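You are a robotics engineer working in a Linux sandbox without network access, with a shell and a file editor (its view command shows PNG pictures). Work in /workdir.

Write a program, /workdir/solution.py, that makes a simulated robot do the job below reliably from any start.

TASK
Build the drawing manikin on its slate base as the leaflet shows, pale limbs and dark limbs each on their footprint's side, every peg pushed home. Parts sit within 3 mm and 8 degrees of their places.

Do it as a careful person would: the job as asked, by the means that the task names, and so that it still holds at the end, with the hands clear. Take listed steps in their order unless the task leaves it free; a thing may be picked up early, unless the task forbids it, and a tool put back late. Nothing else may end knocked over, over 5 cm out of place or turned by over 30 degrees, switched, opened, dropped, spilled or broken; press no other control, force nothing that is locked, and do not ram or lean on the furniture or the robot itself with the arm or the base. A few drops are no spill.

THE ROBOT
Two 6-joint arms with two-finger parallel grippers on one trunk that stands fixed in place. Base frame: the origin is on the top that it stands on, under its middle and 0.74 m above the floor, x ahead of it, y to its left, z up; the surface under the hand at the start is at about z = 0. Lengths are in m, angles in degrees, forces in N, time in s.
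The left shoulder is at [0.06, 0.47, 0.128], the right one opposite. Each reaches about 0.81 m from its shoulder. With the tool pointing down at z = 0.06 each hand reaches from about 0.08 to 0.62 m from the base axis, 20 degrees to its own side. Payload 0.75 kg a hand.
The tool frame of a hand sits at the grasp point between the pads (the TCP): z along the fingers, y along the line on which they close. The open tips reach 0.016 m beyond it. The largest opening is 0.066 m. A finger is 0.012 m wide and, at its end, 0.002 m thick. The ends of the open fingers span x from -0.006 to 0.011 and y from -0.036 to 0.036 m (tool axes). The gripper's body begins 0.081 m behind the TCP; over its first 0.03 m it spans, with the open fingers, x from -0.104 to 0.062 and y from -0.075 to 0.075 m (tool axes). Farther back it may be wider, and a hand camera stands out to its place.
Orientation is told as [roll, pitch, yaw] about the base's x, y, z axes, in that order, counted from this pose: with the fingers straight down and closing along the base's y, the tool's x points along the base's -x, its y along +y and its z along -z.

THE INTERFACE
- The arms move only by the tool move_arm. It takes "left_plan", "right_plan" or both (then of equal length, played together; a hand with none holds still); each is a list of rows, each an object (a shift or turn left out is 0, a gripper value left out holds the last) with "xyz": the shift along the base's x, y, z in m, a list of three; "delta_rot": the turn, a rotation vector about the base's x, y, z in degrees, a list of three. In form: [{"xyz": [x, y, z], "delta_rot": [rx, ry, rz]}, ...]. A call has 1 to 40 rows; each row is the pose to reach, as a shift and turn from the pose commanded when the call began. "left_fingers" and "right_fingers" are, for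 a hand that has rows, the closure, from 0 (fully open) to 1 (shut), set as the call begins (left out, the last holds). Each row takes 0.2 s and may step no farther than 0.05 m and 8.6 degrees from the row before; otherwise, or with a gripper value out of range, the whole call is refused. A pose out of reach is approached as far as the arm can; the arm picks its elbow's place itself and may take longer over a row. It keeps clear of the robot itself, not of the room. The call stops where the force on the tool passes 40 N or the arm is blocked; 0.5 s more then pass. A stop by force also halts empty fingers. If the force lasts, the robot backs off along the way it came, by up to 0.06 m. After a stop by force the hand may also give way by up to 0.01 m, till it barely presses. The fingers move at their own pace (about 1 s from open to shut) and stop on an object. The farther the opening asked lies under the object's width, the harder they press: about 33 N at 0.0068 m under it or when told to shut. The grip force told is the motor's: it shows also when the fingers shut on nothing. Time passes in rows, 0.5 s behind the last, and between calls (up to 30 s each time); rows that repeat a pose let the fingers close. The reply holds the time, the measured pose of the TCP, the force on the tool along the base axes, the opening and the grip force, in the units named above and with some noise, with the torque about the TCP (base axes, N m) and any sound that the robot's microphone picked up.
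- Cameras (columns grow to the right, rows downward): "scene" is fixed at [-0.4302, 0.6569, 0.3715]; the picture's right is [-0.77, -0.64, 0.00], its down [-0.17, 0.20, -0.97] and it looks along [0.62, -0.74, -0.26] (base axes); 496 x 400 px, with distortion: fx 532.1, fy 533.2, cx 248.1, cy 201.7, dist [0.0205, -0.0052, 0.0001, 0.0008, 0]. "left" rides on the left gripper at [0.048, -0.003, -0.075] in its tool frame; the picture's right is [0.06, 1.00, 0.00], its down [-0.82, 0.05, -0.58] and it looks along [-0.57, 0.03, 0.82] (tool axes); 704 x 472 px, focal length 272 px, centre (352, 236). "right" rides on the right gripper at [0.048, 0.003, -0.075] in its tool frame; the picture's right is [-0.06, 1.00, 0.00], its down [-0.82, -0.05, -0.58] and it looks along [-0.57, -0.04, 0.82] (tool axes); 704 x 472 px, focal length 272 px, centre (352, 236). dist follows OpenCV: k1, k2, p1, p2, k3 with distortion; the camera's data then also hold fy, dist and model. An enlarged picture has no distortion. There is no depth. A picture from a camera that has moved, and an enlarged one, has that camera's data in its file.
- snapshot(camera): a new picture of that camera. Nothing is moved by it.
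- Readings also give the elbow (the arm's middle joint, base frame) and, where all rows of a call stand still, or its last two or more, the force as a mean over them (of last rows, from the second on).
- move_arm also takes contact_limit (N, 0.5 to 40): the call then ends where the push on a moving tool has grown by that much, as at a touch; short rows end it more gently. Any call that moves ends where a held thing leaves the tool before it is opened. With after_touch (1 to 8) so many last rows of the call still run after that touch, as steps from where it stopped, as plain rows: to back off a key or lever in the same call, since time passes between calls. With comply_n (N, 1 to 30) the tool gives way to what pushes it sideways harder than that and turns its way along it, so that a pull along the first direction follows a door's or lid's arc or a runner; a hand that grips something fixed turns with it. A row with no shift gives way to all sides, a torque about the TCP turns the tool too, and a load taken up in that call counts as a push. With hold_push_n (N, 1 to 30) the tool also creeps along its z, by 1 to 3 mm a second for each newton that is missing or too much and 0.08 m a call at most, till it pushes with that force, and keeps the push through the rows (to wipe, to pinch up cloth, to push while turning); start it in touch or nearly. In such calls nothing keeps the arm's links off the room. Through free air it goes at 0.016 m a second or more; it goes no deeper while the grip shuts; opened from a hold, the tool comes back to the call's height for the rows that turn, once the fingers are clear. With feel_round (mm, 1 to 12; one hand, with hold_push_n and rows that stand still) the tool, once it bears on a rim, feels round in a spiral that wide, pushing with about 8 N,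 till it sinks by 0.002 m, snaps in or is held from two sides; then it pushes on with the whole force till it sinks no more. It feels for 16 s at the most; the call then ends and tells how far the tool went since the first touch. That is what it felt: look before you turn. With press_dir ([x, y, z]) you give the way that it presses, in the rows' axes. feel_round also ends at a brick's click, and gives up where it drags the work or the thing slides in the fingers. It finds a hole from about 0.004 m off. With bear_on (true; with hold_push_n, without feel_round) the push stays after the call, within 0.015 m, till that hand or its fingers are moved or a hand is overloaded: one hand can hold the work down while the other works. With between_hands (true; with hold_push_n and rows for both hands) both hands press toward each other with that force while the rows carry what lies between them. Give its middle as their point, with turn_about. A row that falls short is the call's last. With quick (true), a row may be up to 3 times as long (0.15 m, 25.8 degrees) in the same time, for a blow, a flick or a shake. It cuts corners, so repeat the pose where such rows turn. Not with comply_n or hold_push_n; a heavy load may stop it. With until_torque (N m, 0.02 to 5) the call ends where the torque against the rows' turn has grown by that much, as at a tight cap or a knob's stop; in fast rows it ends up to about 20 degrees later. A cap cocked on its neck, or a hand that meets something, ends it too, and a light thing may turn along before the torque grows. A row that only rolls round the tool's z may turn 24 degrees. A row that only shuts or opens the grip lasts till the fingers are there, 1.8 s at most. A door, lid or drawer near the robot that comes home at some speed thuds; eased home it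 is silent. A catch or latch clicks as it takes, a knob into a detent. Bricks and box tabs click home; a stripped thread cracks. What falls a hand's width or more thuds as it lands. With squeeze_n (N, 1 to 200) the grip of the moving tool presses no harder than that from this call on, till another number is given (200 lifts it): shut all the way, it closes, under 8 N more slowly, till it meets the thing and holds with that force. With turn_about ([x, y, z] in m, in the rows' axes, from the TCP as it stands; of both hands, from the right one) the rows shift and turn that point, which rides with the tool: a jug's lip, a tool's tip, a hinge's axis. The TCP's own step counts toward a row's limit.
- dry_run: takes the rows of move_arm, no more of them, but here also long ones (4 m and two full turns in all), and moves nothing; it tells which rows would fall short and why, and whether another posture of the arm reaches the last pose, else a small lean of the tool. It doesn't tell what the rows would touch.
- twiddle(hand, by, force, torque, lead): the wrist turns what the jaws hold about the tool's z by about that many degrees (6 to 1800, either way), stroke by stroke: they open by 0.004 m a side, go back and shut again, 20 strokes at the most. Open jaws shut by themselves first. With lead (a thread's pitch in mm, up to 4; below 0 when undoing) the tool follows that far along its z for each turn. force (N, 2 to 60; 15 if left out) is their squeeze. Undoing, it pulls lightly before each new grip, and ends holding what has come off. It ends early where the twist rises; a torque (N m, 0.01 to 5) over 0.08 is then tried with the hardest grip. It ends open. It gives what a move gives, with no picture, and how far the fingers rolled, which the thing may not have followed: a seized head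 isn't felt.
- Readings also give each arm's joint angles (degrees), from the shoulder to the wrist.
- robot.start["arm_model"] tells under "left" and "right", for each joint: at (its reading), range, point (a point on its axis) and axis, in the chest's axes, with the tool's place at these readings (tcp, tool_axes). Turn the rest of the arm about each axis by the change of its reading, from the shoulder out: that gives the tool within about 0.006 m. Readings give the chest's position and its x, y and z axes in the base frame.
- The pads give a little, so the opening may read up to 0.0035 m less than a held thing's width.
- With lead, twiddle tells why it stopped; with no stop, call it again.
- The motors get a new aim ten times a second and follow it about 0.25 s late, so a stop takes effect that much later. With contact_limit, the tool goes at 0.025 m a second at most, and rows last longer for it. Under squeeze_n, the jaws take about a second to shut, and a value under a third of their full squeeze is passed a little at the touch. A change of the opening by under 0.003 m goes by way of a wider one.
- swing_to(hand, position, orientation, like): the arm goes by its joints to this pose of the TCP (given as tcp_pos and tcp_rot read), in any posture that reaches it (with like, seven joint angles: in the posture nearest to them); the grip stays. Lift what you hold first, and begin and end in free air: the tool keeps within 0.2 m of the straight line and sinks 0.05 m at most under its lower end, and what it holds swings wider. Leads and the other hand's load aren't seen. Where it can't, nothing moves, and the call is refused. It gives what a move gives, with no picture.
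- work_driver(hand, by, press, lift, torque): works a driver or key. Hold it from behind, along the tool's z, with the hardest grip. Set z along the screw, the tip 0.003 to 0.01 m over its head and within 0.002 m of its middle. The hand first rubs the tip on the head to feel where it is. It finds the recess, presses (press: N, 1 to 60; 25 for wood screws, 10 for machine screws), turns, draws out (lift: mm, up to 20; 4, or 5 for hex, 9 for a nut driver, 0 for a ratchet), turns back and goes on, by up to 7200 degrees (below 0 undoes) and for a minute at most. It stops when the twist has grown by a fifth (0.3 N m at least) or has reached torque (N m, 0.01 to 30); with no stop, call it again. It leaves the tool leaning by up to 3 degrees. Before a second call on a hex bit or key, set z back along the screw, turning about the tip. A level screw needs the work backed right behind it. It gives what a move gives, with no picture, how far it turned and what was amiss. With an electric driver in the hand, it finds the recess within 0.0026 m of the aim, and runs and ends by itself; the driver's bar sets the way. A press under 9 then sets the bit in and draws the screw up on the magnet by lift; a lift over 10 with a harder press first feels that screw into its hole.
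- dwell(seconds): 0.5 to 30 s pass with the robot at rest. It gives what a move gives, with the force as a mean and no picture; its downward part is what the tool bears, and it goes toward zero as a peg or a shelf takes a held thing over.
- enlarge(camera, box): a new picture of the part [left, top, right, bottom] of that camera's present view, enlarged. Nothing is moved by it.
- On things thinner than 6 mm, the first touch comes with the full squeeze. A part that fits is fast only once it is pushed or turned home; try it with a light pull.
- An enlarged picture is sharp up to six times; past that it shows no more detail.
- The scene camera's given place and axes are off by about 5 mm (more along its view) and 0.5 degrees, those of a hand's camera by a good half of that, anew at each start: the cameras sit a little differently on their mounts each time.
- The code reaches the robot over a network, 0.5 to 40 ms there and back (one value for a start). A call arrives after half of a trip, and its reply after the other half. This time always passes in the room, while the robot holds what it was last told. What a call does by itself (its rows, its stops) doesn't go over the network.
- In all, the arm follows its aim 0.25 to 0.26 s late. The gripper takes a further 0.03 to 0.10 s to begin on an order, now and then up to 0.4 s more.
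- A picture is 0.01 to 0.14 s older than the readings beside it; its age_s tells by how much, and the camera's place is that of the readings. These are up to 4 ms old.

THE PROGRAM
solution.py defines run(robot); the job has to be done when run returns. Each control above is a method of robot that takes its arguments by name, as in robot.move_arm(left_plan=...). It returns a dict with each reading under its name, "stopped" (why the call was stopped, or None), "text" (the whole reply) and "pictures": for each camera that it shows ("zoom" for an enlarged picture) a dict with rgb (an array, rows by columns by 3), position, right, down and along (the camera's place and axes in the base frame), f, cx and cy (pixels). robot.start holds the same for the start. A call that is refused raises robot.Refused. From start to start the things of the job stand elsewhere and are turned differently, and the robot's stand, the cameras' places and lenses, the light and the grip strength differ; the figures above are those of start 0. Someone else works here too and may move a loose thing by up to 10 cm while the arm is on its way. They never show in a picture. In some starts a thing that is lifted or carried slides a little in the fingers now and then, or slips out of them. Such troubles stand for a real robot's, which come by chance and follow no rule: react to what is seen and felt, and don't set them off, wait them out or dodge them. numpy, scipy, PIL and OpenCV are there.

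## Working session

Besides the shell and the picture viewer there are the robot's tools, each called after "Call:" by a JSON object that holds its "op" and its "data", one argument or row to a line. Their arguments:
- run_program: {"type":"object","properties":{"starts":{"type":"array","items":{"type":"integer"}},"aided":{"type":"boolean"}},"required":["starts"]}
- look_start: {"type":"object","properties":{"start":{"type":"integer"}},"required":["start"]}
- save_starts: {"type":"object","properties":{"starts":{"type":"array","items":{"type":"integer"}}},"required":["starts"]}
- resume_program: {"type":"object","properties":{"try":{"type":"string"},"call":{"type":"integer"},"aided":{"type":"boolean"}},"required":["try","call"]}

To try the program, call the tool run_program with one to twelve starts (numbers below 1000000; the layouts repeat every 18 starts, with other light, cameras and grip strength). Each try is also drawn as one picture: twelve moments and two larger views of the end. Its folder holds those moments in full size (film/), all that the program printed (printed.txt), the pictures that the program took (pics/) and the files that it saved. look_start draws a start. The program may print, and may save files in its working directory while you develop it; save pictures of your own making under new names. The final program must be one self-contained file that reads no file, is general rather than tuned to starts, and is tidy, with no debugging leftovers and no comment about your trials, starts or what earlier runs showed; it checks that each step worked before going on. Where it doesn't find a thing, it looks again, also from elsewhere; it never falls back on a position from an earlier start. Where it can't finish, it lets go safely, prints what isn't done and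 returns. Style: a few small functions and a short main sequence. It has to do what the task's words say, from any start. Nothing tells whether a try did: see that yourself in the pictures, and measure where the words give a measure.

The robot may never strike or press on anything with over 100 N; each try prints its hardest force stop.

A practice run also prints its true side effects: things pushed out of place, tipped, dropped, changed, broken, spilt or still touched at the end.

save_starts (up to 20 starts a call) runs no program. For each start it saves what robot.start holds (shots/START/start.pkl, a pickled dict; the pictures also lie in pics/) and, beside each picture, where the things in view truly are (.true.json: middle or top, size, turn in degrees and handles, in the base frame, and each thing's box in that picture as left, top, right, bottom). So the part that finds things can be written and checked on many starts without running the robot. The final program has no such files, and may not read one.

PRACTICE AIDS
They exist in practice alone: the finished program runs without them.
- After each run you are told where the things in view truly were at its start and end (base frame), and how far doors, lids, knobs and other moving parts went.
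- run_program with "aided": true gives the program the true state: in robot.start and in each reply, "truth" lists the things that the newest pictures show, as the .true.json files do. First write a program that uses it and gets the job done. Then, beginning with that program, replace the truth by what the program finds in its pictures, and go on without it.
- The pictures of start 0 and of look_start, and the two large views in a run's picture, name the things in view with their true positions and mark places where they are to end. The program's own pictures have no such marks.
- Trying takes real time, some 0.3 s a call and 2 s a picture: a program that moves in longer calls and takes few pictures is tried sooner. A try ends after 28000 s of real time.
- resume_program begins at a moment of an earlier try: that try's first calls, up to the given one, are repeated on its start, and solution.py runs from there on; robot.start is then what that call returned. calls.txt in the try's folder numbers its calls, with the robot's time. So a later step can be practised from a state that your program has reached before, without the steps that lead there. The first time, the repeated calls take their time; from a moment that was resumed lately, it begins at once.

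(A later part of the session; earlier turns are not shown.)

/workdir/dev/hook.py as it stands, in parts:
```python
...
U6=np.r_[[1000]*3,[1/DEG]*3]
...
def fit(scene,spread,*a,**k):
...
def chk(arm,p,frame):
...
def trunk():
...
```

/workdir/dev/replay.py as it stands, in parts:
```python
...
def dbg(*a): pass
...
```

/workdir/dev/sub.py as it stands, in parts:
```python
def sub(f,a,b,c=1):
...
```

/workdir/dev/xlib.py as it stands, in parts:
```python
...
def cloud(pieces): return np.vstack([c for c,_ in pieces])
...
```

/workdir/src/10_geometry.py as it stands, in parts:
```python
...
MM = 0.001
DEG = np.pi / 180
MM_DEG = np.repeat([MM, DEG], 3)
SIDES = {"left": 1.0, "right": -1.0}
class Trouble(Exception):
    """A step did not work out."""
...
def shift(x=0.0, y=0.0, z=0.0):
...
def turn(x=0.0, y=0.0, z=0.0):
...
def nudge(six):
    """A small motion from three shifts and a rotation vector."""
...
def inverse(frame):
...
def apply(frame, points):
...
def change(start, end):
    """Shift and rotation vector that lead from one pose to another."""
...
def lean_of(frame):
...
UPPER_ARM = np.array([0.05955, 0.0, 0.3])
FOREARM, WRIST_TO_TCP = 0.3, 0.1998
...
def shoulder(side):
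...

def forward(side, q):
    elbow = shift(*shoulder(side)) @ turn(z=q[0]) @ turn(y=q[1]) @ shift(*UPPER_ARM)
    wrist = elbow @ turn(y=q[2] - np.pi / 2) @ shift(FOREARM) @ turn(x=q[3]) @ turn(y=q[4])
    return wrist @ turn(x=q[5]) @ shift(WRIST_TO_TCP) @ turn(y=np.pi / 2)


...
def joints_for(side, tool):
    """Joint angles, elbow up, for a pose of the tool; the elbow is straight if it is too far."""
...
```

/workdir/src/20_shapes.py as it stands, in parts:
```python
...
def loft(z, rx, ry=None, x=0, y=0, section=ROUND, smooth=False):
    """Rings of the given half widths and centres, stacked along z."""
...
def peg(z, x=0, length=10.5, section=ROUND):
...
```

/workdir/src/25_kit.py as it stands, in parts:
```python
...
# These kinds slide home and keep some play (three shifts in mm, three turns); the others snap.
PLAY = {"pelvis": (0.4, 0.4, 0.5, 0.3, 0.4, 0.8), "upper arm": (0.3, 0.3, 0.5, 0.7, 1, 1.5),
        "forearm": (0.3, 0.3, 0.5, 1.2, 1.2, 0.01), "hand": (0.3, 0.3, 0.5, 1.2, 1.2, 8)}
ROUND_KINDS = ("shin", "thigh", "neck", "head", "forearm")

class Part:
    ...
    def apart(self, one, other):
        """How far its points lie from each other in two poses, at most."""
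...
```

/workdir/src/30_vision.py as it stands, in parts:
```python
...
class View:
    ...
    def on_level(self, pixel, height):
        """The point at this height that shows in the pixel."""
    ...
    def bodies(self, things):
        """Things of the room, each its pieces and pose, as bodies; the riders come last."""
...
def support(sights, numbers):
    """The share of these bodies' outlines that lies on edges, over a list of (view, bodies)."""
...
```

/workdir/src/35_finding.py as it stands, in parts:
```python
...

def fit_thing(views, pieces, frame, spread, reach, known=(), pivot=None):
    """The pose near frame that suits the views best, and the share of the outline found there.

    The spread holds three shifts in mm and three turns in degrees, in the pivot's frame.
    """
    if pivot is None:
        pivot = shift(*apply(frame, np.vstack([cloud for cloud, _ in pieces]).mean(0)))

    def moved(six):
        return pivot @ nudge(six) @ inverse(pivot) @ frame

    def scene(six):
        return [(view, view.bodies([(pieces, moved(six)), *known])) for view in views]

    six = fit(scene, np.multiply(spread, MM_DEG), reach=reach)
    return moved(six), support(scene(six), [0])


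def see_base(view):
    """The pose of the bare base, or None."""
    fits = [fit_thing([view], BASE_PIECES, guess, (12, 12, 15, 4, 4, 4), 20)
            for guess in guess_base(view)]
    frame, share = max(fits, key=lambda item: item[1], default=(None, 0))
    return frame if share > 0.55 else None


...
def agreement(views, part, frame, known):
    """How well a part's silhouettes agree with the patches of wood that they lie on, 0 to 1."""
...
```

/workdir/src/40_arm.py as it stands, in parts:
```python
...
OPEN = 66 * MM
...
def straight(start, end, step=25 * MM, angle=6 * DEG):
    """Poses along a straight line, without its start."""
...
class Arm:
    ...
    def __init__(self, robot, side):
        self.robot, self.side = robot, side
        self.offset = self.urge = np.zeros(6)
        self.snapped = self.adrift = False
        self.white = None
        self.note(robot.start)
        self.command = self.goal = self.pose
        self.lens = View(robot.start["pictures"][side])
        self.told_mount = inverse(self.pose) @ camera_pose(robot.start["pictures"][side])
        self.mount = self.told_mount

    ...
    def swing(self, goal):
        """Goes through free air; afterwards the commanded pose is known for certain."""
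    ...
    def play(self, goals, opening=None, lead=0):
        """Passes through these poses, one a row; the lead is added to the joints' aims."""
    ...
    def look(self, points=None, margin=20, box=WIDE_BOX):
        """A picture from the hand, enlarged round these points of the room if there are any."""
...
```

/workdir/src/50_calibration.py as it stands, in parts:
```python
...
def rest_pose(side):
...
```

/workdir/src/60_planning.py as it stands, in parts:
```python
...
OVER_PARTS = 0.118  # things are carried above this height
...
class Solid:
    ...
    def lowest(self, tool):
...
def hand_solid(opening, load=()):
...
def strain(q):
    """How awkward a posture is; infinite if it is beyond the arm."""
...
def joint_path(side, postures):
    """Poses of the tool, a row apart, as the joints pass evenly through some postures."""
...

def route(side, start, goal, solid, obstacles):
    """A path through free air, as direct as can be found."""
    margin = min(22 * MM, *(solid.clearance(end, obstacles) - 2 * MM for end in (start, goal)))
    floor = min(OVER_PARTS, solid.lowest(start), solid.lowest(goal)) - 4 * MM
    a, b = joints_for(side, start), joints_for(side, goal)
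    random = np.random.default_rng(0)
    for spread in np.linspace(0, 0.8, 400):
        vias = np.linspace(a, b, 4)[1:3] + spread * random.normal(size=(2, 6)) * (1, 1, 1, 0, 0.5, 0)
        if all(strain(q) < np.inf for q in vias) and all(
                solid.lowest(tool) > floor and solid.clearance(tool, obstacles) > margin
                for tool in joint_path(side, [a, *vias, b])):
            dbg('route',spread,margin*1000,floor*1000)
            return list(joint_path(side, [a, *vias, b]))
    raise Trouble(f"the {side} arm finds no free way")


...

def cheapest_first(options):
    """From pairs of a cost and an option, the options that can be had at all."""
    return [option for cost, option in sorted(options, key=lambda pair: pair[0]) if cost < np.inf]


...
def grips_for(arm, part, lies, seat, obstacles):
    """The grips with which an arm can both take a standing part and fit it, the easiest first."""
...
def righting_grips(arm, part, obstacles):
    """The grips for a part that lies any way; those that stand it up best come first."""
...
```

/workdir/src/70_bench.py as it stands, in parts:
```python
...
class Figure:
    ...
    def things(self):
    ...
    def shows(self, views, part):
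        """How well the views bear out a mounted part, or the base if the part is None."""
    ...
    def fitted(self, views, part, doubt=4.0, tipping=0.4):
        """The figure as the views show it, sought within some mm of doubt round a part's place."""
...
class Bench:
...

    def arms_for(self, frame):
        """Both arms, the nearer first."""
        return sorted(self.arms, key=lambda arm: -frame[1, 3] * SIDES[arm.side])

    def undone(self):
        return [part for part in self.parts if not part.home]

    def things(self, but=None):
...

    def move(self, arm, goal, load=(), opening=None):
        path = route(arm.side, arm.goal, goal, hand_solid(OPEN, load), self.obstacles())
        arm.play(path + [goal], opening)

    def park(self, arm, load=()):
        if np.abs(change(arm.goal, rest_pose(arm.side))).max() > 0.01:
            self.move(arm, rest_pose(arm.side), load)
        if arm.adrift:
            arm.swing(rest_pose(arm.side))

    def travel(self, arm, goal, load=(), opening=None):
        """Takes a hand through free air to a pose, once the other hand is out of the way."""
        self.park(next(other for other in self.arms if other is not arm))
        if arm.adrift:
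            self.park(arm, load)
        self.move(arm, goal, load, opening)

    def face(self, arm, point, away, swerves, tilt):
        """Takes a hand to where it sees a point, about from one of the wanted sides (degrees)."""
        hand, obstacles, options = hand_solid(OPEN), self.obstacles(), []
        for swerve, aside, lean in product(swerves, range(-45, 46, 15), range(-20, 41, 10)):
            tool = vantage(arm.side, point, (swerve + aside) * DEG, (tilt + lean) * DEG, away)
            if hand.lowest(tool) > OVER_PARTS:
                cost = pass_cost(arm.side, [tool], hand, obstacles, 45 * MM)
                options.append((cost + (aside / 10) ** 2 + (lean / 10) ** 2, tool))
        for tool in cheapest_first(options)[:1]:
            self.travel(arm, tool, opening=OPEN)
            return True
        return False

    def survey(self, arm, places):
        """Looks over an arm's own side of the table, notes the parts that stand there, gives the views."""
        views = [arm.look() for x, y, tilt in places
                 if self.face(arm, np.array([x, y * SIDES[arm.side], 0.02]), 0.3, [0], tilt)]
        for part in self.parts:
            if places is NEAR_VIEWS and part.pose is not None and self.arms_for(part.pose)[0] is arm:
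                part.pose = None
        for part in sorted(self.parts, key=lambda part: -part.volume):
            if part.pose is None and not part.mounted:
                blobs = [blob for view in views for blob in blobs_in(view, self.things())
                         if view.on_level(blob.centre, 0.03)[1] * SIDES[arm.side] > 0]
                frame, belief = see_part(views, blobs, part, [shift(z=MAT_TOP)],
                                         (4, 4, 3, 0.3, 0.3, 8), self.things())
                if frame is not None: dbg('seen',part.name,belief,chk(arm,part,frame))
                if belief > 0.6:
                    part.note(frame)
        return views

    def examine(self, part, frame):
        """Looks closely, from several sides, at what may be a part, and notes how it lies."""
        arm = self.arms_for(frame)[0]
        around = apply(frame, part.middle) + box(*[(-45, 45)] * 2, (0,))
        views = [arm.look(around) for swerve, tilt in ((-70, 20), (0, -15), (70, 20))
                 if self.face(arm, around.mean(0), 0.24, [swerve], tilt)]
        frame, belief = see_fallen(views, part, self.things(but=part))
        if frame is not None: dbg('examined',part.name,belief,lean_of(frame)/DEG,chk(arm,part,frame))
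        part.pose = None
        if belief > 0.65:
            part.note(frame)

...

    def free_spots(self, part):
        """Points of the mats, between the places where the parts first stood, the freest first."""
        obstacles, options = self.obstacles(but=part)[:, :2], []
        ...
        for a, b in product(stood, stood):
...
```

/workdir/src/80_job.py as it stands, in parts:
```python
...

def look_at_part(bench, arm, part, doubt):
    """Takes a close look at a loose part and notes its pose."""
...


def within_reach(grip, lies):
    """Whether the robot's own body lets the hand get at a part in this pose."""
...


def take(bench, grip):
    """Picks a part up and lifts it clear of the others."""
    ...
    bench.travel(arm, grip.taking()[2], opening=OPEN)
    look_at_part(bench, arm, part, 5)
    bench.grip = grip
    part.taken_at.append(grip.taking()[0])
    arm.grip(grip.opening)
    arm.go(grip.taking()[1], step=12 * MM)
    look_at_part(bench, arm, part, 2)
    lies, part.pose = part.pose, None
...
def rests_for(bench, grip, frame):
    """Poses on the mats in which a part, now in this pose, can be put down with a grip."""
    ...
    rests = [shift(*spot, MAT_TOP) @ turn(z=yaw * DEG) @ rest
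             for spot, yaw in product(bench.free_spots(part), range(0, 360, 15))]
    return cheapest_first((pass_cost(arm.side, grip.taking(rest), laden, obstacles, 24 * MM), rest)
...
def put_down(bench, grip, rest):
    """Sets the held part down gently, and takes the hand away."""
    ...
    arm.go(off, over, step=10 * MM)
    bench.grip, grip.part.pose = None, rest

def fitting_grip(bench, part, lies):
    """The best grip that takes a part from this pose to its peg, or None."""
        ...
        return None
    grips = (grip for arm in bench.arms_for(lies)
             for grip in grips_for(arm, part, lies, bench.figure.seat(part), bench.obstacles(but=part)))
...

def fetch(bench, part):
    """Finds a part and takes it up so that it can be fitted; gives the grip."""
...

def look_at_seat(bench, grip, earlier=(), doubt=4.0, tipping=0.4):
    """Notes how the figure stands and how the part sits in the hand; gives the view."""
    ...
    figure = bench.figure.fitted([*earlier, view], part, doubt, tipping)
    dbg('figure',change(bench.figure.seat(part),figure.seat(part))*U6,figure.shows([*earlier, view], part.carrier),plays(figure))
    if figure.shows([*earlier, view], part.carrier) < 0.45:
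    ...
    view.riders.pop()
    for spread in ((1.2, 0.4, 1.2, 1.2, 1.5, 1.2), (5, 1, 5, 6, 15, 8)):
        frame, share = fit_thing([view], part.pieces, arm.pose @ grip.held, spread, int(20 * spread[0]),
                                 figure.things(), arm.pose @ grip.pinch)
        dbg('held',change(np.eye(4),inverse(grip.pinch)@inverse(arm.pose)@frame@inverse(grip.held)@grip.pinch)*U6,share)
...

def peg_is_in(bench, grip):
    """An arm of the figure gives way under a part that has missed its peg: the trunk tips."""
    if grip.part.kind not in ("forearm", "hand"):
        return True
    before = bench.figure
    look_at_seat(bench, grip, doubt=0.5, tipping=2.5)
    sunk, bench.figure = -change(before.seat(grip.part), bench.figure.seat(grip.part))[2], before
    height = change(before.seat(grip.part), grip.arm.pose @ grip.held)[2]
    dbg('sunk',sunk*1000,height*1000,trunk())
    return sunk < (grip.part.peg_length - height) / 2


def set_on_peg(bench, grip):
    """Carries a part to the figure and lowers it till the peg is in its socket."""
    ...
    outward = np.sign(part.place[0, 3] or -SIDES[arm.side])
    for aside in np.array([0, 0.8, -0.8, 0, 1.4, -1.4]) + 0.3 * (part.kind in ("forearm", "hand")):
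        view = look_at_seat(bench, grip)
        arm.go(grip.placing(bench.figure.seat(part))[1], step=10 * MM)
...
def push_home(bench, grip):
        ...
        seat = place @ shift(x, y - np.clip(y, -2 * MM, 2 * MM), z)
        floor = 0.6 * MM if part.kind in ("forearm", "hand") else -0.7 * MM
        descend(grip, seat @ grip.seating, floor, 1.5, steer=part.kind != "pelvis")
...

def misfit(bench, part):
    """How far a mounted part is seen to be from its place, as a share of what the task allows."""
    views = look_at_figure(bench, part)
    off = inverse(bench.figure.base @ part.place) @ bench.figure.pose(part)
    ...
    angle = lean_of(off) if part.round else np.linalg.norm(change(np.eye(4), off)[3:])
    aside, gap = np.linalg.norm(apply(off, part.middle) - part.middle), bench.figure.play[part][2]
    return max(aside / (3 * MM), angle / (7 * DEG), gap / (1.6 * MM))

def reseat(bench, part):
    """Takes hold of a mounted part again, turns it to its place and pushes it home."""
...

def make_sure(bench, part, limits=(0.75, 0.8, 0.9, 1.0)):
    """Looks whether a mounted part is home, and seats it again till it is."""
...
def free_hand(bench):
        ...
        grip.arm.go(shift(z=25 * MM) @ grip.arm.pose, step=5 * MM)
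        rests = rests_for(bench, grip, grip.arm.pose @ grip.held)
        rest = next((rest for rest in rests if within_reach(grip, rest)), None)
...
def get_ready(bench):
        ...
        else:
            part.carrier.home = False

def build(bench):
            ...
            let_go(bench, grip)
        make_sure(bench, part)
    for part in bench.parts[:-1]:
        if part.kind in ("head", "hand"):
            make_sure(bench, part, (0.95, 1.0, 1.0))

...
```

```bash
cd /workdir; cat > /tmp/e.py <<'E'
exec(open('/workdir/dev/sub.py').read())
between('src/25_kit.py','PLAY = {','ROUND_KINDS','''PLAY = {"pelvis": (0.3, 0.3, 0.2, 0.3, 0.4, 0.8), "upper arm": (0.15, 0.15, 0.2, 0.5, 0.7, 1.5),
        "forearm": (0.15, 0.15, 0.2, 0.5, 0.5, 0.01), "hand": (0.15, 0.15, 0.2, 0.7, 0.7, 8)}
''')
# per-view slack
between('src/35_finding.py','def fit_thing','def see_base','''def fit_thing(views, pieces, frame, spread, reach, known=(), pivot=None):
    """The pose near frame that suits the views best, and the share of the outline found there.

    The spread holds three shifts in mm and three turns in degrees, in the pivot's frame.
    The farther the camera has come since a view, the less sure is its place in that view.
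    """
    if pivot is None:
        pivot = shift(*apply(frame, np.vstack([cloud for cloud, _ in pieces]).mean(0)))
    unsure = [0.2 * MM + 1.5 * MM * np.linalg.norm(change(view.camera, views[-1].camera)[3:])
              for view in views[:-1]]

    def moved(values):
        return pivot @ nudge(values[:6]) @ inverse(pivot) @ frame

    def scene(values):
        return [(view, view.bodies([(pieces, shift(*slip) @ moved(values)), *known]))
                for view, slip in zip(views, np.r_[values[6:], 0, 0, 0].reshape(-1, 3))]

    values = fit(scene, np.r_[spread * MM_DEG, np.repeat(unsure, 3)], reach=reach)
    return moved(values), support(scene(values), [0])


''')
sub('src/10_geometry.py','''def forward(side, q):
    elbow = shift(*shoulder(side)) @ turn(z=q[0]) @ turn(y=q[1]) @ shift(*UPPER_ARM)
    wrist = elbow @ turn(y=q[2] - np.pi / 2) @ shift(FOREARM) @ turn(x=q[3]) @ turn(y=q[4])
''','''def elbow(side, q):
    """The frame at the elbow; its x runs along the forearm."""
    upper = shift(*shoulder(side)) @ turn(z=q[0]) @ turn(y=q[1]) @ shift(*UPPER_ARM)
    return upper @ turn(y=q[2] - np.pi / 2)


def forward(side, q):
    wrist = elbow(side, q) @ shift(FOREARM) @ turn(x=q[3]) @ turn(y=q[4])
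''')
between('src/60_planning.py','def route','def cheapest_first','''def forearm_clear(side, q, obstacles):
    """Whether the forearm keeps away from what stands taller than the robot's shoulders."""
    local = apply(inverse(elbow(side, q)), obstacles[obstacles[:, 2] > 0.165])
    local[:, 0] -= np.clip(local[:, 0], 0, FOREARM)
    return np.linalg.norm(local, axis=1).min() > 55 * MM


def route(side, start, goal, solid, obstacles):
    """A path through free air, as direct as can be found."""
    at_ends = min(solid.clearance(end, obstacles) for end in (start, goal)) - 2 * MM
    floor = min(OVER_PARTS, solid.lowest(start), solid.lowest(goal)) - 4 * MM
    a, b = joints_for(side, start), joints_for(side, goal)
    random = np.random.default_rng(0)
    for margin, spread in product((22 * MM, 10 * MM), np.linspace(0, 0.8, 600)):
        vias = np.linspace(a, b, 4)[1:3] + spread * random.normal(size=(2, 6)) * (1, 1, 1, 0, 0.5, 0)
        if all(strain(q) < np.inf for q in vias) and all(
                solid.lowest(tool) > floor and solid.clearance(tool, obstacles) > min(margin, at_ends)
                and forearm_clear(side, joints_for(side, tool), obstacles)
                for tool in joint_path(side, [a, *vias, b])):
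            dbg('route',spread,min(margin, at_ends)*1000,floor*1000)
            return list(joint_path(side, [a, *vias, b]))
    raise Trouble(f"the {side} arm finds no free way")


def pass_cost(side, tools, solid, obstacles, roomy=18 * MM):
    """How awkward and how tight it is to pass through some poses."""
    postures = [joints_for(side, tool) for tool in tools]
    cost = max(strain(q) for q in postures)
    if cost == np.inf or not all(forearm_clear(side, q, obstacles) for q in postures):
        return np.inf
    path = [tools[0]] + [p for a, b in zip(tools, tools[1:]) for p in straight(a, b)]
    clearance = min(solid.clearance(tool, obstacles, roomy) for tool in path)
    return np.inf if clearance < roomy - 15 * MM else cost + 6 * (1 - clearance / roomy) ** 2


''')
between('src/70_bench.py','    def arms_for','    def undone','''    def arms_for(self, frame):
        """Both arms, first the one on whose side of the base a frame lies."""
        return sorted(self.arms, key=lambda arm: (self.figure.base - frame)[1, 3] * SIDES[arm.side])

''')
between('src/70_bench.py','    def move(','    def face','''    def move(self, arm, goal, load=(), opening=None):
        path = route(arm.side, arm.goal, goal, hand_solid(OPEN, load), self.obstacles())
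        arm.play(path + [goal], opening)
        if arm.adrift:
            arm.swing(goal)

    def park(self, arm):
        if np.abs(change(arm.goal, rest_pose(arm.side))).max() > 0.01:
            self.move(arm, rest_pose(arm.side))

    def travel(self, arm, goal, load=(), opening=None):
        """Takes a hand through free air to a pose, once the other hand is out of the way."""
        self.park(next(other for other in self.arms if other is not arm))
        self.move(arm, goal, load, opening)

''')
sub('src/70_bench.py','''                         if view.on_level(blob.centre, 0.03)[1] * SIDES[arm.side] > 0]''','''                         if self.arms_for(shift(*view.on_level(blob.centre, 0.03)))[0] is arm]''')
between('src/70_bench.py','    def free_spots','','''    def free_spots(self, arm, part):
        """Points of an arm's mat, between the places where the parts first stood, the freest first."""
        obstacles, spots = self.obstacles(but=part)[:, :2], []
        stood = [other.first_pose[:2, 3] for other in self.parts
                 if other.first_pose is not None and self.arms_for(other.first_pose)[0] is arm]
        between = [(2 * a + b) / 3 for a, b in product(stood, stood)]
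        for spot in sorted(between, key=lambda spot: -np.linalg.norm(obstacles - spot, axis=1).min()):
            if all(np.linalg.norm(spot - other) > 25 * MM for other in spots):
                spots.append(spot)
        return spots


''')
between('src/80_job.py','def look_at_part','def within_reach','''def look_at_part(bench, arm, part, doubt, earlier=()):
    """Takes a close look at a loose part and notes its pose; gives the view."""
    view, others = arm.look(apply(part.pose, part.cloud), 28), bench.things(but=part)
    tipping = 0.2 if lean_of(part.pose) < 8 * DEG else 1.5
    spread = (doubt, doubt, 2.5, tipping, tipping, doubt)
    frame, share = fit_thing([view], part.pieces, part.pose, spread, 60, others)
    dbg('locate',change(part.pose,frame)*U6,share,agreement([view],part,frame,others),chk(arm,part,frame))
    if share * agreement([view], part, frame, others) < 0.3:
        part.pose = None
        raise Trouble(f"the {part.name} is not where it was")
    if earlier and part.apart(frame, part.pose) < 3 * MM:
        frame = fit_thing([*earlier, view], part.pieces, frame, spread, 20, others)[0]
    part.pose = frame
    return view


''')
sub('src/80_job.py','    look_at_part(bench, arm, part, 5)','    view = look_at_part(bench, arm, part, 5)')
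sub('src/80_job.py','''    look_at_part(bench, arm, part, 2)''','''    look_at_part(bench, arm, part, 2, [view])''')
sub('src/80_job.py','''    bench.grip = grip
    part.taken_at''','''    bench.grip, arm.adrift = grip, True
    part.taken_at''')
sub('src/80_job.py','''    bench.grip, grip.part.pose = None, rest''','''    bench.grip, grip.part.pose, arm.adrift = None, rest, True''')
sub('src/40_arm.py','''        self.snapped = self.adrift = False
''','''        self.snapped = False
        self.adrift = False  # stops and poses near the robot's body change the commanded pose
''')
sub('src/80_job.py','bench.free_spots(part)','bench.free_spots(arm, part)')
between('src/80_job.py','    grips = (grip for arm in','def fetch','''    grips = grips_for(bench.arms_for(lies)[0], part, lies, bench.figure.seat(part),
                      bench.obstacles(but=part))
    return next((grip for grip in grips if within_reach(grip, lies)), None)


def stand_up(bench, part):
    """Sets a part that has fallen, or stands awkwardly, on a free spot of a mat."""
    for arm in bench.arms_for(part.pose):
        for grip in righting_grips(arm, part, bench.obstacles(but=part))[:12]:
            for rest in rests_for(bench, grip, part.pose)[:12] if within_reach(grip, part.pose) else ():
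                if within_reach(grip, rest) and (lean_of(rest) > 8 * DEG
                                                 or fitting_grip(bench, part, rest)):
                    take(bench, grip)
                    put_down(bench, grip, rest)
                    bench.examine(part, rest)
                    return
    part.pose = None
    raise Trouble(f"no grip reaches the {part.name}")


''')
sub('src/80_job.py','''    for spread in ((1.2, 0.4, 1.2, 1.2, 1.5, 1.2), (5, 1, 5, 6, 15, 8)):
        frame, share = fit_thing([view], part.pieces, arm.pose @ grip.held, spread, int(20 * spread[0]),
''','''    for spread, reach in ((0.6, 0.4, 0.6, 1.2, 1.5, 1.2), 24), ((5, 1, 5, 6, 15, 8), 100):
        frame, share = fit_thing([view], part.pieces, arm.pose @ grip.held, spread, reach,
''')
between('src/80_job.py','def peg_is_in','def set_on_peg','''def peg_is_in(bench, grip):
    """An arm of the figure gives way under a part that has missed its peg: the trunk tips."""
    arm, part, seat = grip.arm, grip.part, bench.figure.seat(grip.part)
    if part.kind not in OUTBOARD_KINDS:
        return True
    view = view_of_seat(bench, grip)
    now = bench.figure.fitted([view], part, doubt=0.5, tipping=1.5)
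    sunk, height = -change(seat, now.seat(part))[2], change(seat, arm.pose @ grip.held)[2]
    dbg('sunk',sunk*1000,height*1000,now.shows([view], part.carrier),trunk())
    return now.shows([view], part.carrier) > 0.45 and sunk < (part.peg_length - height) / 2


''')
between('src/80_job.py','def look_at_seat','    dbg(\'figure\'','''def view_of_seat(bench, grip):
    """A close view of the held part and its peg."""
    arm, part = grip.arm, grip.part
    lower = apply(arm.pose @ grip.held, part.cloud[part.cloud[:, 2] < 45 * MM])
    view = arm.look(np.vstack([lower, apply(bench.figure.seat(part), loft([-35, 0], 18))]))
    view.riders.append((part.pieces, inverse(arm.mount) @ grip.held))
    return view


def look_at_seat(bench, grip, earlier=()):
    """Notes how the figure stands and how the part sits in the hand; gives the view."""
    arm, part, view = grip.arm, grip.part, view_of_seat(bench, grip)
    figure = bench.figure.fitted([*earlier, view], part)
''')
sub('src/25_kit.py','''ROUND_KINDS =''','''OUTBOARD_KINDS = ("forearm", "hand")
ROUND_KINDS =''')
sub('src/80_job.py','''    for aside in np.array([0, 0.8, -0.8, 0, 1.4, -1.4]) + 0.3 * (part.kind in ("forearm", "hand")):
''','''    # An outboard peg swings outward under a touch, so a socket had better wait for it there.
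    for aside in np.array([0, 0.9, -0.8, 0, 1.6, -1.4]) + 0.9 * (part.kind in OUTBOARD_KINDS):
''')
sub('src/80_job.py','''floor = 0.6 * MM if part.kind in ("forearm", "hand") else''','''floor = 0.6 * MM if part.kind in OUTBOARD_KINDS else''')
between('src/80_job.py','def misfit','    views = look_at_figure','''def sits_well(bench, part, leeway):
    """Whether a part is seen in its place; what a new grip can mend is held to closer limits."""
''')
between('src/80_job.py','    aside, gap = ','def reseat','''    aside, gap = apply(off, part.middle) - part.middle, bench.figure.play[part][2]
    mendable = max(abs(aside[1]) / (2.1 * MM), angle / (7 * DEG), gap / (1.6 * MM))
    return np.linalg.norm(aside) < 3 * MM and mendable < leeway


''')
between('src/80_job.py','def make_sure','        rests = rests_for','''def make_sure(bench, part):
    """Looks whether a mounted part is home, and seats it again till it is."""
    passed, part.home = part.home, False
    for tries, leeway in enumerate((0.95 if passed else 0.75, 0.8, 0.9, 1.0)):
        if tries:
            dbg('RESEAT')
            reseat(bench, part)
        pushed = passed or part.snapped or part.kind in PLAY or tries > 1
        if sits_well(bench, part, leeway) and pushed:
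            part.home = True
            return
    raise Trouble(f"the {part.name} does not stay in its place")


def free_hand(bench):
    """Puts down or lets go of whatever the hand was at work with."""
    grip = bench.grip
    if grip is not None and grip.arm.holds and not grip.part.mounted:
''')
sub('src/80_job.py','            part.carrier.home = False','            make_sure(bench, part.carrier)')
sub('src/80_job.py','make_sure(bench, part, (0.95, 1.0, 1.0))','make_sure(bench, part)')
sub('src/70_bench.py','if belief > 0.65:','if belief > 0.6:')
E
python3 /tmp/e.py && ./mk.sh; cat dev/dry.py
```

```text
exec(open('/workdir/dev/env.py').read())
def dry(run):
    D=load(run);cmd={s:read_pose(D['start'],s) for s in SIDES};out=[]
    for n,l in enumerate(D['log']):
        if 'reply' not in l: continue
        k=l['kw']
        for side in SIDES:
            if l['name']=='swing_to' and k['hand']==side: cmd[side]=read_pose({side+'_tcp_pos':k['position'],side+'_tcp_rot':k['orientation']},side)
            elif side+'_plan' in k:
                rows=[changed(cmd[side],np.r_[r['xyz'],np.radians(r['delta_rot'])]) for r in k[side+'_plan']]
                if l['name']=='move_arm': cmd[side]=rows[-1]
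                else: out.append((n+1,side,rows,l['reply']))
    return out
if __name__=='__main__':
  for run,a,b in (('029_start2',300,345),('029_start9',330,362),('029_start12',300,320),('029_start15',300,335)):
    print(run,[l.strip() for l in open(rundir(run)+'/dbg.txt') if 'costs' in l][-2:])
    S=state(run);S=S[max(S)];print([p['pose'][:3,3]*1000 for p in S['parts'][8:10] if p['pose'] is not None])
    for n,side,rows,r in [d for d in dry(run) if a<d[0]<b][::3]:
        print(n,joints_for(side,rows[-2])/DEG,rows[-2][:3,3]*1000,str(r.get(side+' hand would fall short'))[:150])
```

Call:
{"op": "run_program", "data": {
  "starts": [0,1,3,9,11,15],
  "aided": true
}}

```text
start 0: the program ran to its end; ended at 1157 s after 820 calls; force stops 0; side effects: none; picture: runs/034_start0/film.png
truly, at the start (base frame, m): manikin base middle [0.185, -0.041, 0.015], turned -71.0 degrees; pale manikin upper arm middle [0.122, 0.189, 0.022], turned 100.0 degrees; pale manikin forearm middle [0.188, 0.126, 0.042], turned -80.0 degrees; pale manikin hand middle [0.068, 0.178, 0.028], turned -80.0 degrees; dark manikin upper arm middle [0.096, -0.269, 0.022], turned -91.0 degrees; dark manikin forearm middle [0.152, -0.196, 0.042], turned -91.0 degrees; dark manikin hand middle [0.041, -0.266, 0.028], turned 89.0 degrees; manikin pelvis middle [0.214, 0.272, 0.039], turned -80.0 degrees; pale manikin foot middle [0.069, 0.11, 0.027], turned -80.0 degrees; pale manikin shin middle [0.192, 0.192, 0.051], turned -80.0 degrees; pale manikin thigh middle [0.251, 0.141, 0.053], turned -80.0 degrees; dark manikin foot middle [0.032, -0.199, 0.027], turned -91.0 degrees; dark manikin shin middle [0.166, -0.261, 0.051], turned -91.0 degrees; dark manikin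 thigh middle [0.217, -0.201, 0.053], turned -91.0 degrees; manikin chest middle [0.2, -0.336, 0.045], turned -1.0 degrees; manikin neck middle [0.055, 0.25, 0.023], turned -80.0 degrees
truly, at the end (base frame, m): manikin base middle [0.185, -0.041, 0.015], turned -71.0 degrees; pale manikin upper arm middle [0.163, 0.024, 0.303], turned 109.0 degrees; pale manikin forearm middle [0.154, 0.051, 0.338], turned -61.0 degrees; pale manikin hand middle [0.154, 0.049, 0.38], turned -71.0 degrees; dark manikin upper arm middle [0.207, -0.107, 0.303], turned -72.0 degrees; dark manikin forearm middle [0.216, -0.134, 0.338], turned -84.0 degrees; dark manikin hand middle [0.215, -0.132, 0.38], turned 109.0 degrees; manikin pelvis middle [0.185, -0.041, 0.231], turned -71.0 degrees; pale manikin foot middle [0.17, -0.028, 0.04], turned -71.0 degrees; pale manikin shin middle [0.18, -0.025, 0.09], turned -89.0 degrees; pale manikin thigh middle [0.18, -0.025, 0.167], turned -89.0 degrees; dark manikin foot middle [0.181, -0.06, 0.04], turned -72.0 degrees; dark manikin shin middle [0.19, -0.057, 0.09], turned -39.0 degrees; dark manikin thigh middle [0.19, -0.057, 0.167], turned -54.0 degrees; manikin chest middle [0.185, -0.041, 0.287], turned -71.0 degrees; manikin neck middle [0.185, -0.041, 0.327], turned -164.0 degrees
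the chest is not where it was
the right hand falls short
the dark hand is nowhere to be seen

start 1: the program ran to its end; ended at 1319 s after 899 calls; force stops 0; side effects: none; picture: runs/034_start1/film.png
truly, at the start (base frame, m): manikin base middle [0.157, -0.002, 0.015], turned -104.0 degrees; pale manikin upper arm middle [0.129, 0.211, 0.022], turned 95.0 degrees; pale manikin forearm middle [0.19, 0.142, 0.042], turned -85.0 degrees; pale manikin hand middle [0.074, 0.205, 0.028], turned -85.0 degrees; dark manikin upper arm middle [0.12, -0.265, 0.022], turned -94.0 degrees; dark manikin forearm middle [0.18, -0.196, 0.042], turned -94.0 degrees; dark manikin hand middle [0.065, -0.259, 0.028], turned 86.0 degrees; manikin pelvis middle [0.228, 0.286, 0.039], turned -85.0 degrees; pale manikin foot middle [0.07, 0.138, 0.027], turned -85.0 degrees; pale manikin shin middle [0.199, 0.208, 0.051], turned -85.0 degrees; pale manikin thigh middle [0.254, 0.152, 0.053], turned -85.0 degrees; dark manikin foot middle [0.06, -0.192, 0.027], turned -94.0 degrees; dark manikin shin middle [0.19, -0.262, 0.051], turned -94.0 degrees; dark manikin thigh middle [0.244, -0.205, 0.053], turned -94.0 degrees; manikin chest middle [0.219, -0.339, 0.045], turned -4.0 degrees; manikin neck middle [0.068, 0.278, 0.023], turned -85.0 degrees
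truly, at the end (base frame, m): manikin base middle [0.156, -0.002, 0.015], turned -103.0 degrees; pale manikin upper arm middle [0.172, 0.066, 0.303], turned 77.0 degrees; pale manikin forearm middle [0.178, 0.094, 0.338], turned -24.0 degrees; pale manikin hand middle [0.177, 0.091, 0.38], turned -103.0 degrees; dark manikin upper arm middle [0.14, -0.069, 0.303], turned -103.0 degrees; dark manikin forearm middle [0.134, -0.097, 0.338], turned -92.0 degrees; dark manikin hand middle [0.134, -0.094, 0.38], turned 77.0 degrees; manikin pelvis middle [0.156, -0.001, 0.231], turned -103.0 degrees; pale manikin foot middle [0.151, 0.017, 0.04], turned -104.0 degrees; pale manikin shin middle [0.16, 0.015, 0.09], turned -100.0 degrees; pale manikin thigh middle [0.16, 0.015, 0.167], turned -83.0 degrees; dark manikin foot middle [0.143, -0.016, 0.04], turned -103.0 degrees; dark manikin shin middle [0.152, -0.018, 0.09], turned -76.0 degrees; dark manikin thigh middle [0.152, -0.018, 0.167], turned -93.0 degrees; manikin chest middle [0.156, -0.001, 0.287], turned -103.0 degrees; manikin neck middle [0.156, -0.001, 0.327], turned -143.0 degrees
stopped in row 1 (right hand): the held thing left the tool; the commanded pose is now the measured one
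the dark upper arm does not stay standing

start 3: the program ran to its end; ended at 837 s after 601 calls; force stops 0; side effects: none; picture: runs/034_start3/film.png
truly, at the start (base frame, m): manikin base middle [0.173, 0.023, 0.015], turned -101.0 degrees; pale manikin upper arm middle [0.103, 0.235, 0.022], turned 97.0 degrees; pale manikin forearm middle [0.166, 0.168, 0.042], turned -83.0 degrees; pale manikin hand middle [0.048, 0.226, 0.028], turned -83.0 degrees; dark manikin upper arm middle [0.115, -0.263, 0.022], turned -91.0 degrees; dark manikin forearm middle [0.171, -0.19, 0.042], turned -91.0 degrees; dark manikin hand middle [0.06, -0.261, 0.028], turned 89.0 degrees; manikin pelvis middle [0.199, 0.313, 0.039], turned -83.0 degrees; pale manikin foot middle [0.046, 0.159, 0.027], turned -83.0 degrees; pale manikin shin middle [0.173, 0.234, 0.051], turned -83.0 degrees; pale manikin thigh middle [0.23, 0.181, 0.053], turned -83.0 degrees; dark manikin foot middle [0.051, -0.194, 0.027], turned -91.0 degrees; dark manikin shin middle [0.185, -0.256, 0.051], turned -91.0 degrees; dark manikin thigh middle [0.236, -0.196, 0.053], turned -91.0 degrees; manikin chest middle [0.219, -0.331, 0.045], turned -1.0 degrees; manikin neck middle [0.04, 0.299, 0.023], turned -83.0 degrees
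truly, at the end (base frame, m): manikin base middle [0.173, 0.023, 0.015], turned -101.0 degrees; pale manikin upper arm middle [0.186, 0.09, 0.303], turned 79.0 degrees; pale manikin forearm middle [0.191, 0.119, 0.338], turned -96.0 degrees; pale manikin hand middle [0.191, 0.117, 0.38], turned -102.0 degrees; dark manikin upper arm middle [0.16, -0.045, 0.303], turned -101.0 degrees; dark manikin forearm middle [0.155, -0.074, 0.338], turned -85.0 degrees; dark manikin hand middle [0.156, -0.071, 0.38], turned 79.0 degrees; manikin pelvis middle [0.173, 0.023, 0.231], turned -101.0 degrees; pale manikin foot middle [0.166, 0.041, 0.04], turned -101.0 degrees; pale manikin shin middle [0.176, 0.039, 0.09], turned -97.0 degrees; pale manikin thigh middle [0.176, 0.039, 0.167], turned -78.0 degrees; dark manikin foot middle [0.16, 0.008, 0.04], turned -101.0 degrees; dark manikin shin middle [0.169, 0.006, 0.09], turned -72.0 degrees; dark manikin thigh middle [0.17, 0.006, 0.167], turned -88.0 degrees; manikin chest middle [0.173, 0.023, 0.287], turned -101.0 degrees; manikin neck middle [0.173, 0.023, 0.327], turned 27.0 degrees

start 9: the program ran to its end; ended at 876 s after 657 calls; force stops 0; side effects: none; picture: runs/034_start9/film.png
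truly, at the start (base frame, m): manikin base middle [0.154, 0.066, 0.015], turned -99.0 degrees; pale manikin upper arm middle [0.116, 0.267, 0.022], turned 90.0 degrees; pale manikin forearm middle [0.171, 0.193, 0.042], turned -90.0 degrees; pale manikin hand middle [0.061, 0.265, 0.028], turned -90.0 degrees; dark manikin upper arm middle [0.107, -0.186, 0.022], turned -93.0 degrees; dark manikin forearm middle [0.166, -0.116, 0.042], turned -93.0 degrees; dark manikin hand middle [0.052, -0.181, 0.028], turned 87.0 degrees; manikin pelvis middle [0.221, 0.333, 0.039], turned -90.0 degrees; pale manikin foot middle [0.051, 0.198, 0.027], turned -90.0 degrees; pale manikin shin middle [0.186, 0.258, 0.051], turned -90.0 degrees; pale manikin thigh middle [0.236, 0.198, 0.053], turned -90.0 degrees; dark manikin foot middle [0.045, -0.114, 0.027], turned -93.0 degrees; dark manikin shin middle [0.177, -0.181, 0.051], turned -93.0 degrees; dark manikin thigh middle [0.23, -0.124, 0.053], turned -93.0 degrees; manikin chest middle [0.208, -0.258, 0.045], turned -3.0 degrees; manikin neck middle [0.061, 0.338, 0.023], turned -90.0 degrees
truly, at the end (base frame, m): manikin base middle [0.154, 0.066, 0.015], turned -99.0 degrees; pale manikin upper arm middle [0.165, 0.135, 0.303], turned 81.0 degrees; pale manikin forearm middle [0.169, 0.163, 0.338], turned -10.0 degrees; pale manikin hand middle [0.169, 0.161, 0.38], turned -99.0 degrees; dark manikin upper arm middle [0.144, -0.002, 0.303], turned -99.0 degrees; dark manikin forearm middle [0.139, -0.03, 0.338], turned -102.0 degrees; dark manikin hand middle [0.14, -0.028, 0.38], turned 79.0 degrees; manikin pelvis middle [0.154, 0.066, 0.231], turned -99.0 degrees; pale manikin foot middle [0.147, 0.084,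 0.04], turned -97.0 degrees; pale manikin shin middle [0.157, 0.083, 0.09], turned -104.0 degrees; pale manikin thigh middle [0.157, 0.083, 0.167], turned -113.0 degrees; dark manikin foot middle [0.142, 0.051, 0.04], turned -99.0 degrees; dark manikin shin middle [0.152, 0.049, 0.09], turned -84.0 degrees; dark manikin thigh middle [0.152, 0.049, 0.167], turned -87.0 degrees; manikin chest middle [0.154, 0.066, 0.287], turned -99.0 degrees; manikin neck middle [0.154, 0.066, 0.327], turned 142.0 degrees

start 11: the program ran to its end; ended at 868 s after 633 calls; force stops 0; side effects: none; picture: runs/034_start11/film.png
truly, at the start (base frame, m): manikin base middle [0.157, 0.011, 0.015], turned -72.0 degrees; pale manikin upper arm middle [0.141, 0.228, 0.022], turned 85.0 degrees; pale manikin forearm middle [0.19, 0.15, 0.042], turned -95.0 degrees; pale manikin hand middle [0.086, 0.231, 0.028], turned -95.0 degrees; dark manikin upper arm middle [0.116, -0.239, 0.022], turned -99.0 degrees; dark manikin forearm middle [0.182, -0.175, 0.042], turned -99.0 degrees; dark manikin hand middle [0.062, -0.228, 0.028], turned 81.0 degrees; manikin pelvis middle [0.251, 0.285, 0.039], turned -95.0 degrees; pale manikin foot middle [0.07, 0.165, 0.027], turned -95.0 degrees; pale manikin shin middle [0.21, 0.213, 0.051], turned -95.0 degrees; pale manikin thigh middle [0.255, 0.149, 0.053], turned -95.0 degrees; dark manikin foot middle [0.062, -0.161, 0.027], turned -99.0 degrees; dark manikin shin middle [0.186, -0.241, 0.051], turned -99.0 degrees; dark manikin thigh middle [0.245, -0.19, 0.053], turned -99.0 degrees; manikin chest middle [0.209, -0.321, 0.045], turned -9.0 degrees; manikin neck middle [0.092, 0.303, 0.023], turned -95.0 degrees
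truly, at the end (base frame, m): manikin base middle [0.157, 0.012, 0.015], turned -72.0 degrees; pale manikin upper arm middle [0.136, 0.077, 0.303], turned 108.0 degrees; pale manikin forearm middle [0.127, 0.104, 0.338], turned -136.0 degrees; pale manikin hand middle [0.128, 0.102, 0.38], turned -72.0 degrees; dark manikin upper arm middle [0.178, -0.054, 0.303], turned -72.0 degrees; dark manikin forearm middle [0.187, -0.081, 0.338], turned -95.0 degrees; dark manikin hand middle [0.187, -0.079, 0.38], turned 105.0 degrees; manikin pelvis middle [0.157, 0.012, 0.231], turned -72.0 degrees; pale manikin foot middle [0.143, 0.025, 0.04], turned -72.0 degrees; pale manikin shin middle [0.152, 0.028, 0.09], turned -105.0 degrees; pale manikin thigh middle [0.152, 0.028, 0.167], turned -118.0 degrees; dark manikin foot middle [0.153, -0.008, 0.04], turned -72.0 degrees; dark manikin shin middle [0.163, -0.005, 0.09], turned -56.0 degrees; dark manikin thigh middle [0.163, -0.005, 0.167], turned -66.0 degrees; manikin chest middle [0.157, 0.012, 0.287], turned -72.0 degrees; manikin neck middle [0.157, 0.012, 0.327], turned 0.0 degrees

start 15: the program ran to its end; ended at 998 s after 736 calls; force stops 0; side effects: none; picture: runs/034_start15/film.png
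truly, at the start (base frame, m): manikin base middle [0.214, -0.057, 0.015], turned -52.0 degrees; pale manikin upper arm middle [0.099, 0.215, 0.022], turned 85.0 degrees; pale manikin forearm middle [0.148, 0.137, 0.042], turned -95.0 degrees; pale manikin hand middle [0.044, 0.218, 0.028], turned -95.0 degrees; dark manikin upper arm middle [0.121, -0.275, 0.022], turned -90.0 degrees; dark manikin hand middle [0.066, -0.273, 0.028], turned 90.0 degrees; manikin pelvis middle [0.209, 0.272, 0.039], turned -95.0 degrees; pale manikin foot middle [0.028, 0.152, 0.027], turned -95.0 degrees; pale manikin shin middle [0.168, 0.2, 0.051], turned -95.0 degrees; pale manikin thigh middle [0.213, 0.136, 0.053], turned -95.0 degrees; dark manikin foot middle [0.056, -0.206, 0.027], turned -90.0 degrees; dark manikin shin middle [0.191, -0.266, 0.051], turned -90.0 degrees; dark manikin thigh middle [0.241, -0.206, 0.053], turned -90.0 degrees; manikin chest middle [0.226, -0.341, 0.045], turned 0.0 degrees; manikin neck middle [0.05, 0.29, 0.023], turned -95.0 degrees; manikin head middle [0.066, -0.346, 0.031], turned -90.0 degrees
truly, at the end (base frame, m): manikin base middle [0.214, -0.057, 0.015], turned -52.0 degrees; pale manikin upper arm middle [0.171, -0.003, 0.303], turned 129.0 degrees; pale manikin forearm middle [0.153, 0.02, 0.338], turned -87.0 degrees; pale manikin hand middle [0.155, 0.018, 0.38], turned -52.0 degrees; dark manikin upper arm middle [0.257, -0.111, 0.303], turned -52.0 degrees; dark manikin forearm middle [0.275, -0.133, 0.338], turned -103.0 degrees; dark manikin hand middle [0.274, -0.131, 0.38], turned 128.0 degrees; manikin pelvis middle [0.214, -0.057, 0.231], turned -51.0 degrees; pale manikin foot middle [0.196, -0.05, 0.04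], turned -51.0 degrees; pale manikin shin middle [0.204, -0.043, 0.09], turned -87.0 degrees; pale manikin thigh middle [0.204, -0.043, 0.167], turned -116.0 degrees; dark manikin foot middle [0.217, -0.076, 0.04], turned -52.0 degrees; dark manikin shin middle [0.225, -0.07, 0.09], turned -21.0 degrees; dark manikin thigh middle [0.225, -0.07, 0.167], turned -8.0 degrees; manikin chest middle [0.214, -0.057, 0.287], turned -51.0 degrees; manikin neck middle [0.214, -0.057, 0.327], turned 32.0 degrees
the dark foot is not where it was
```

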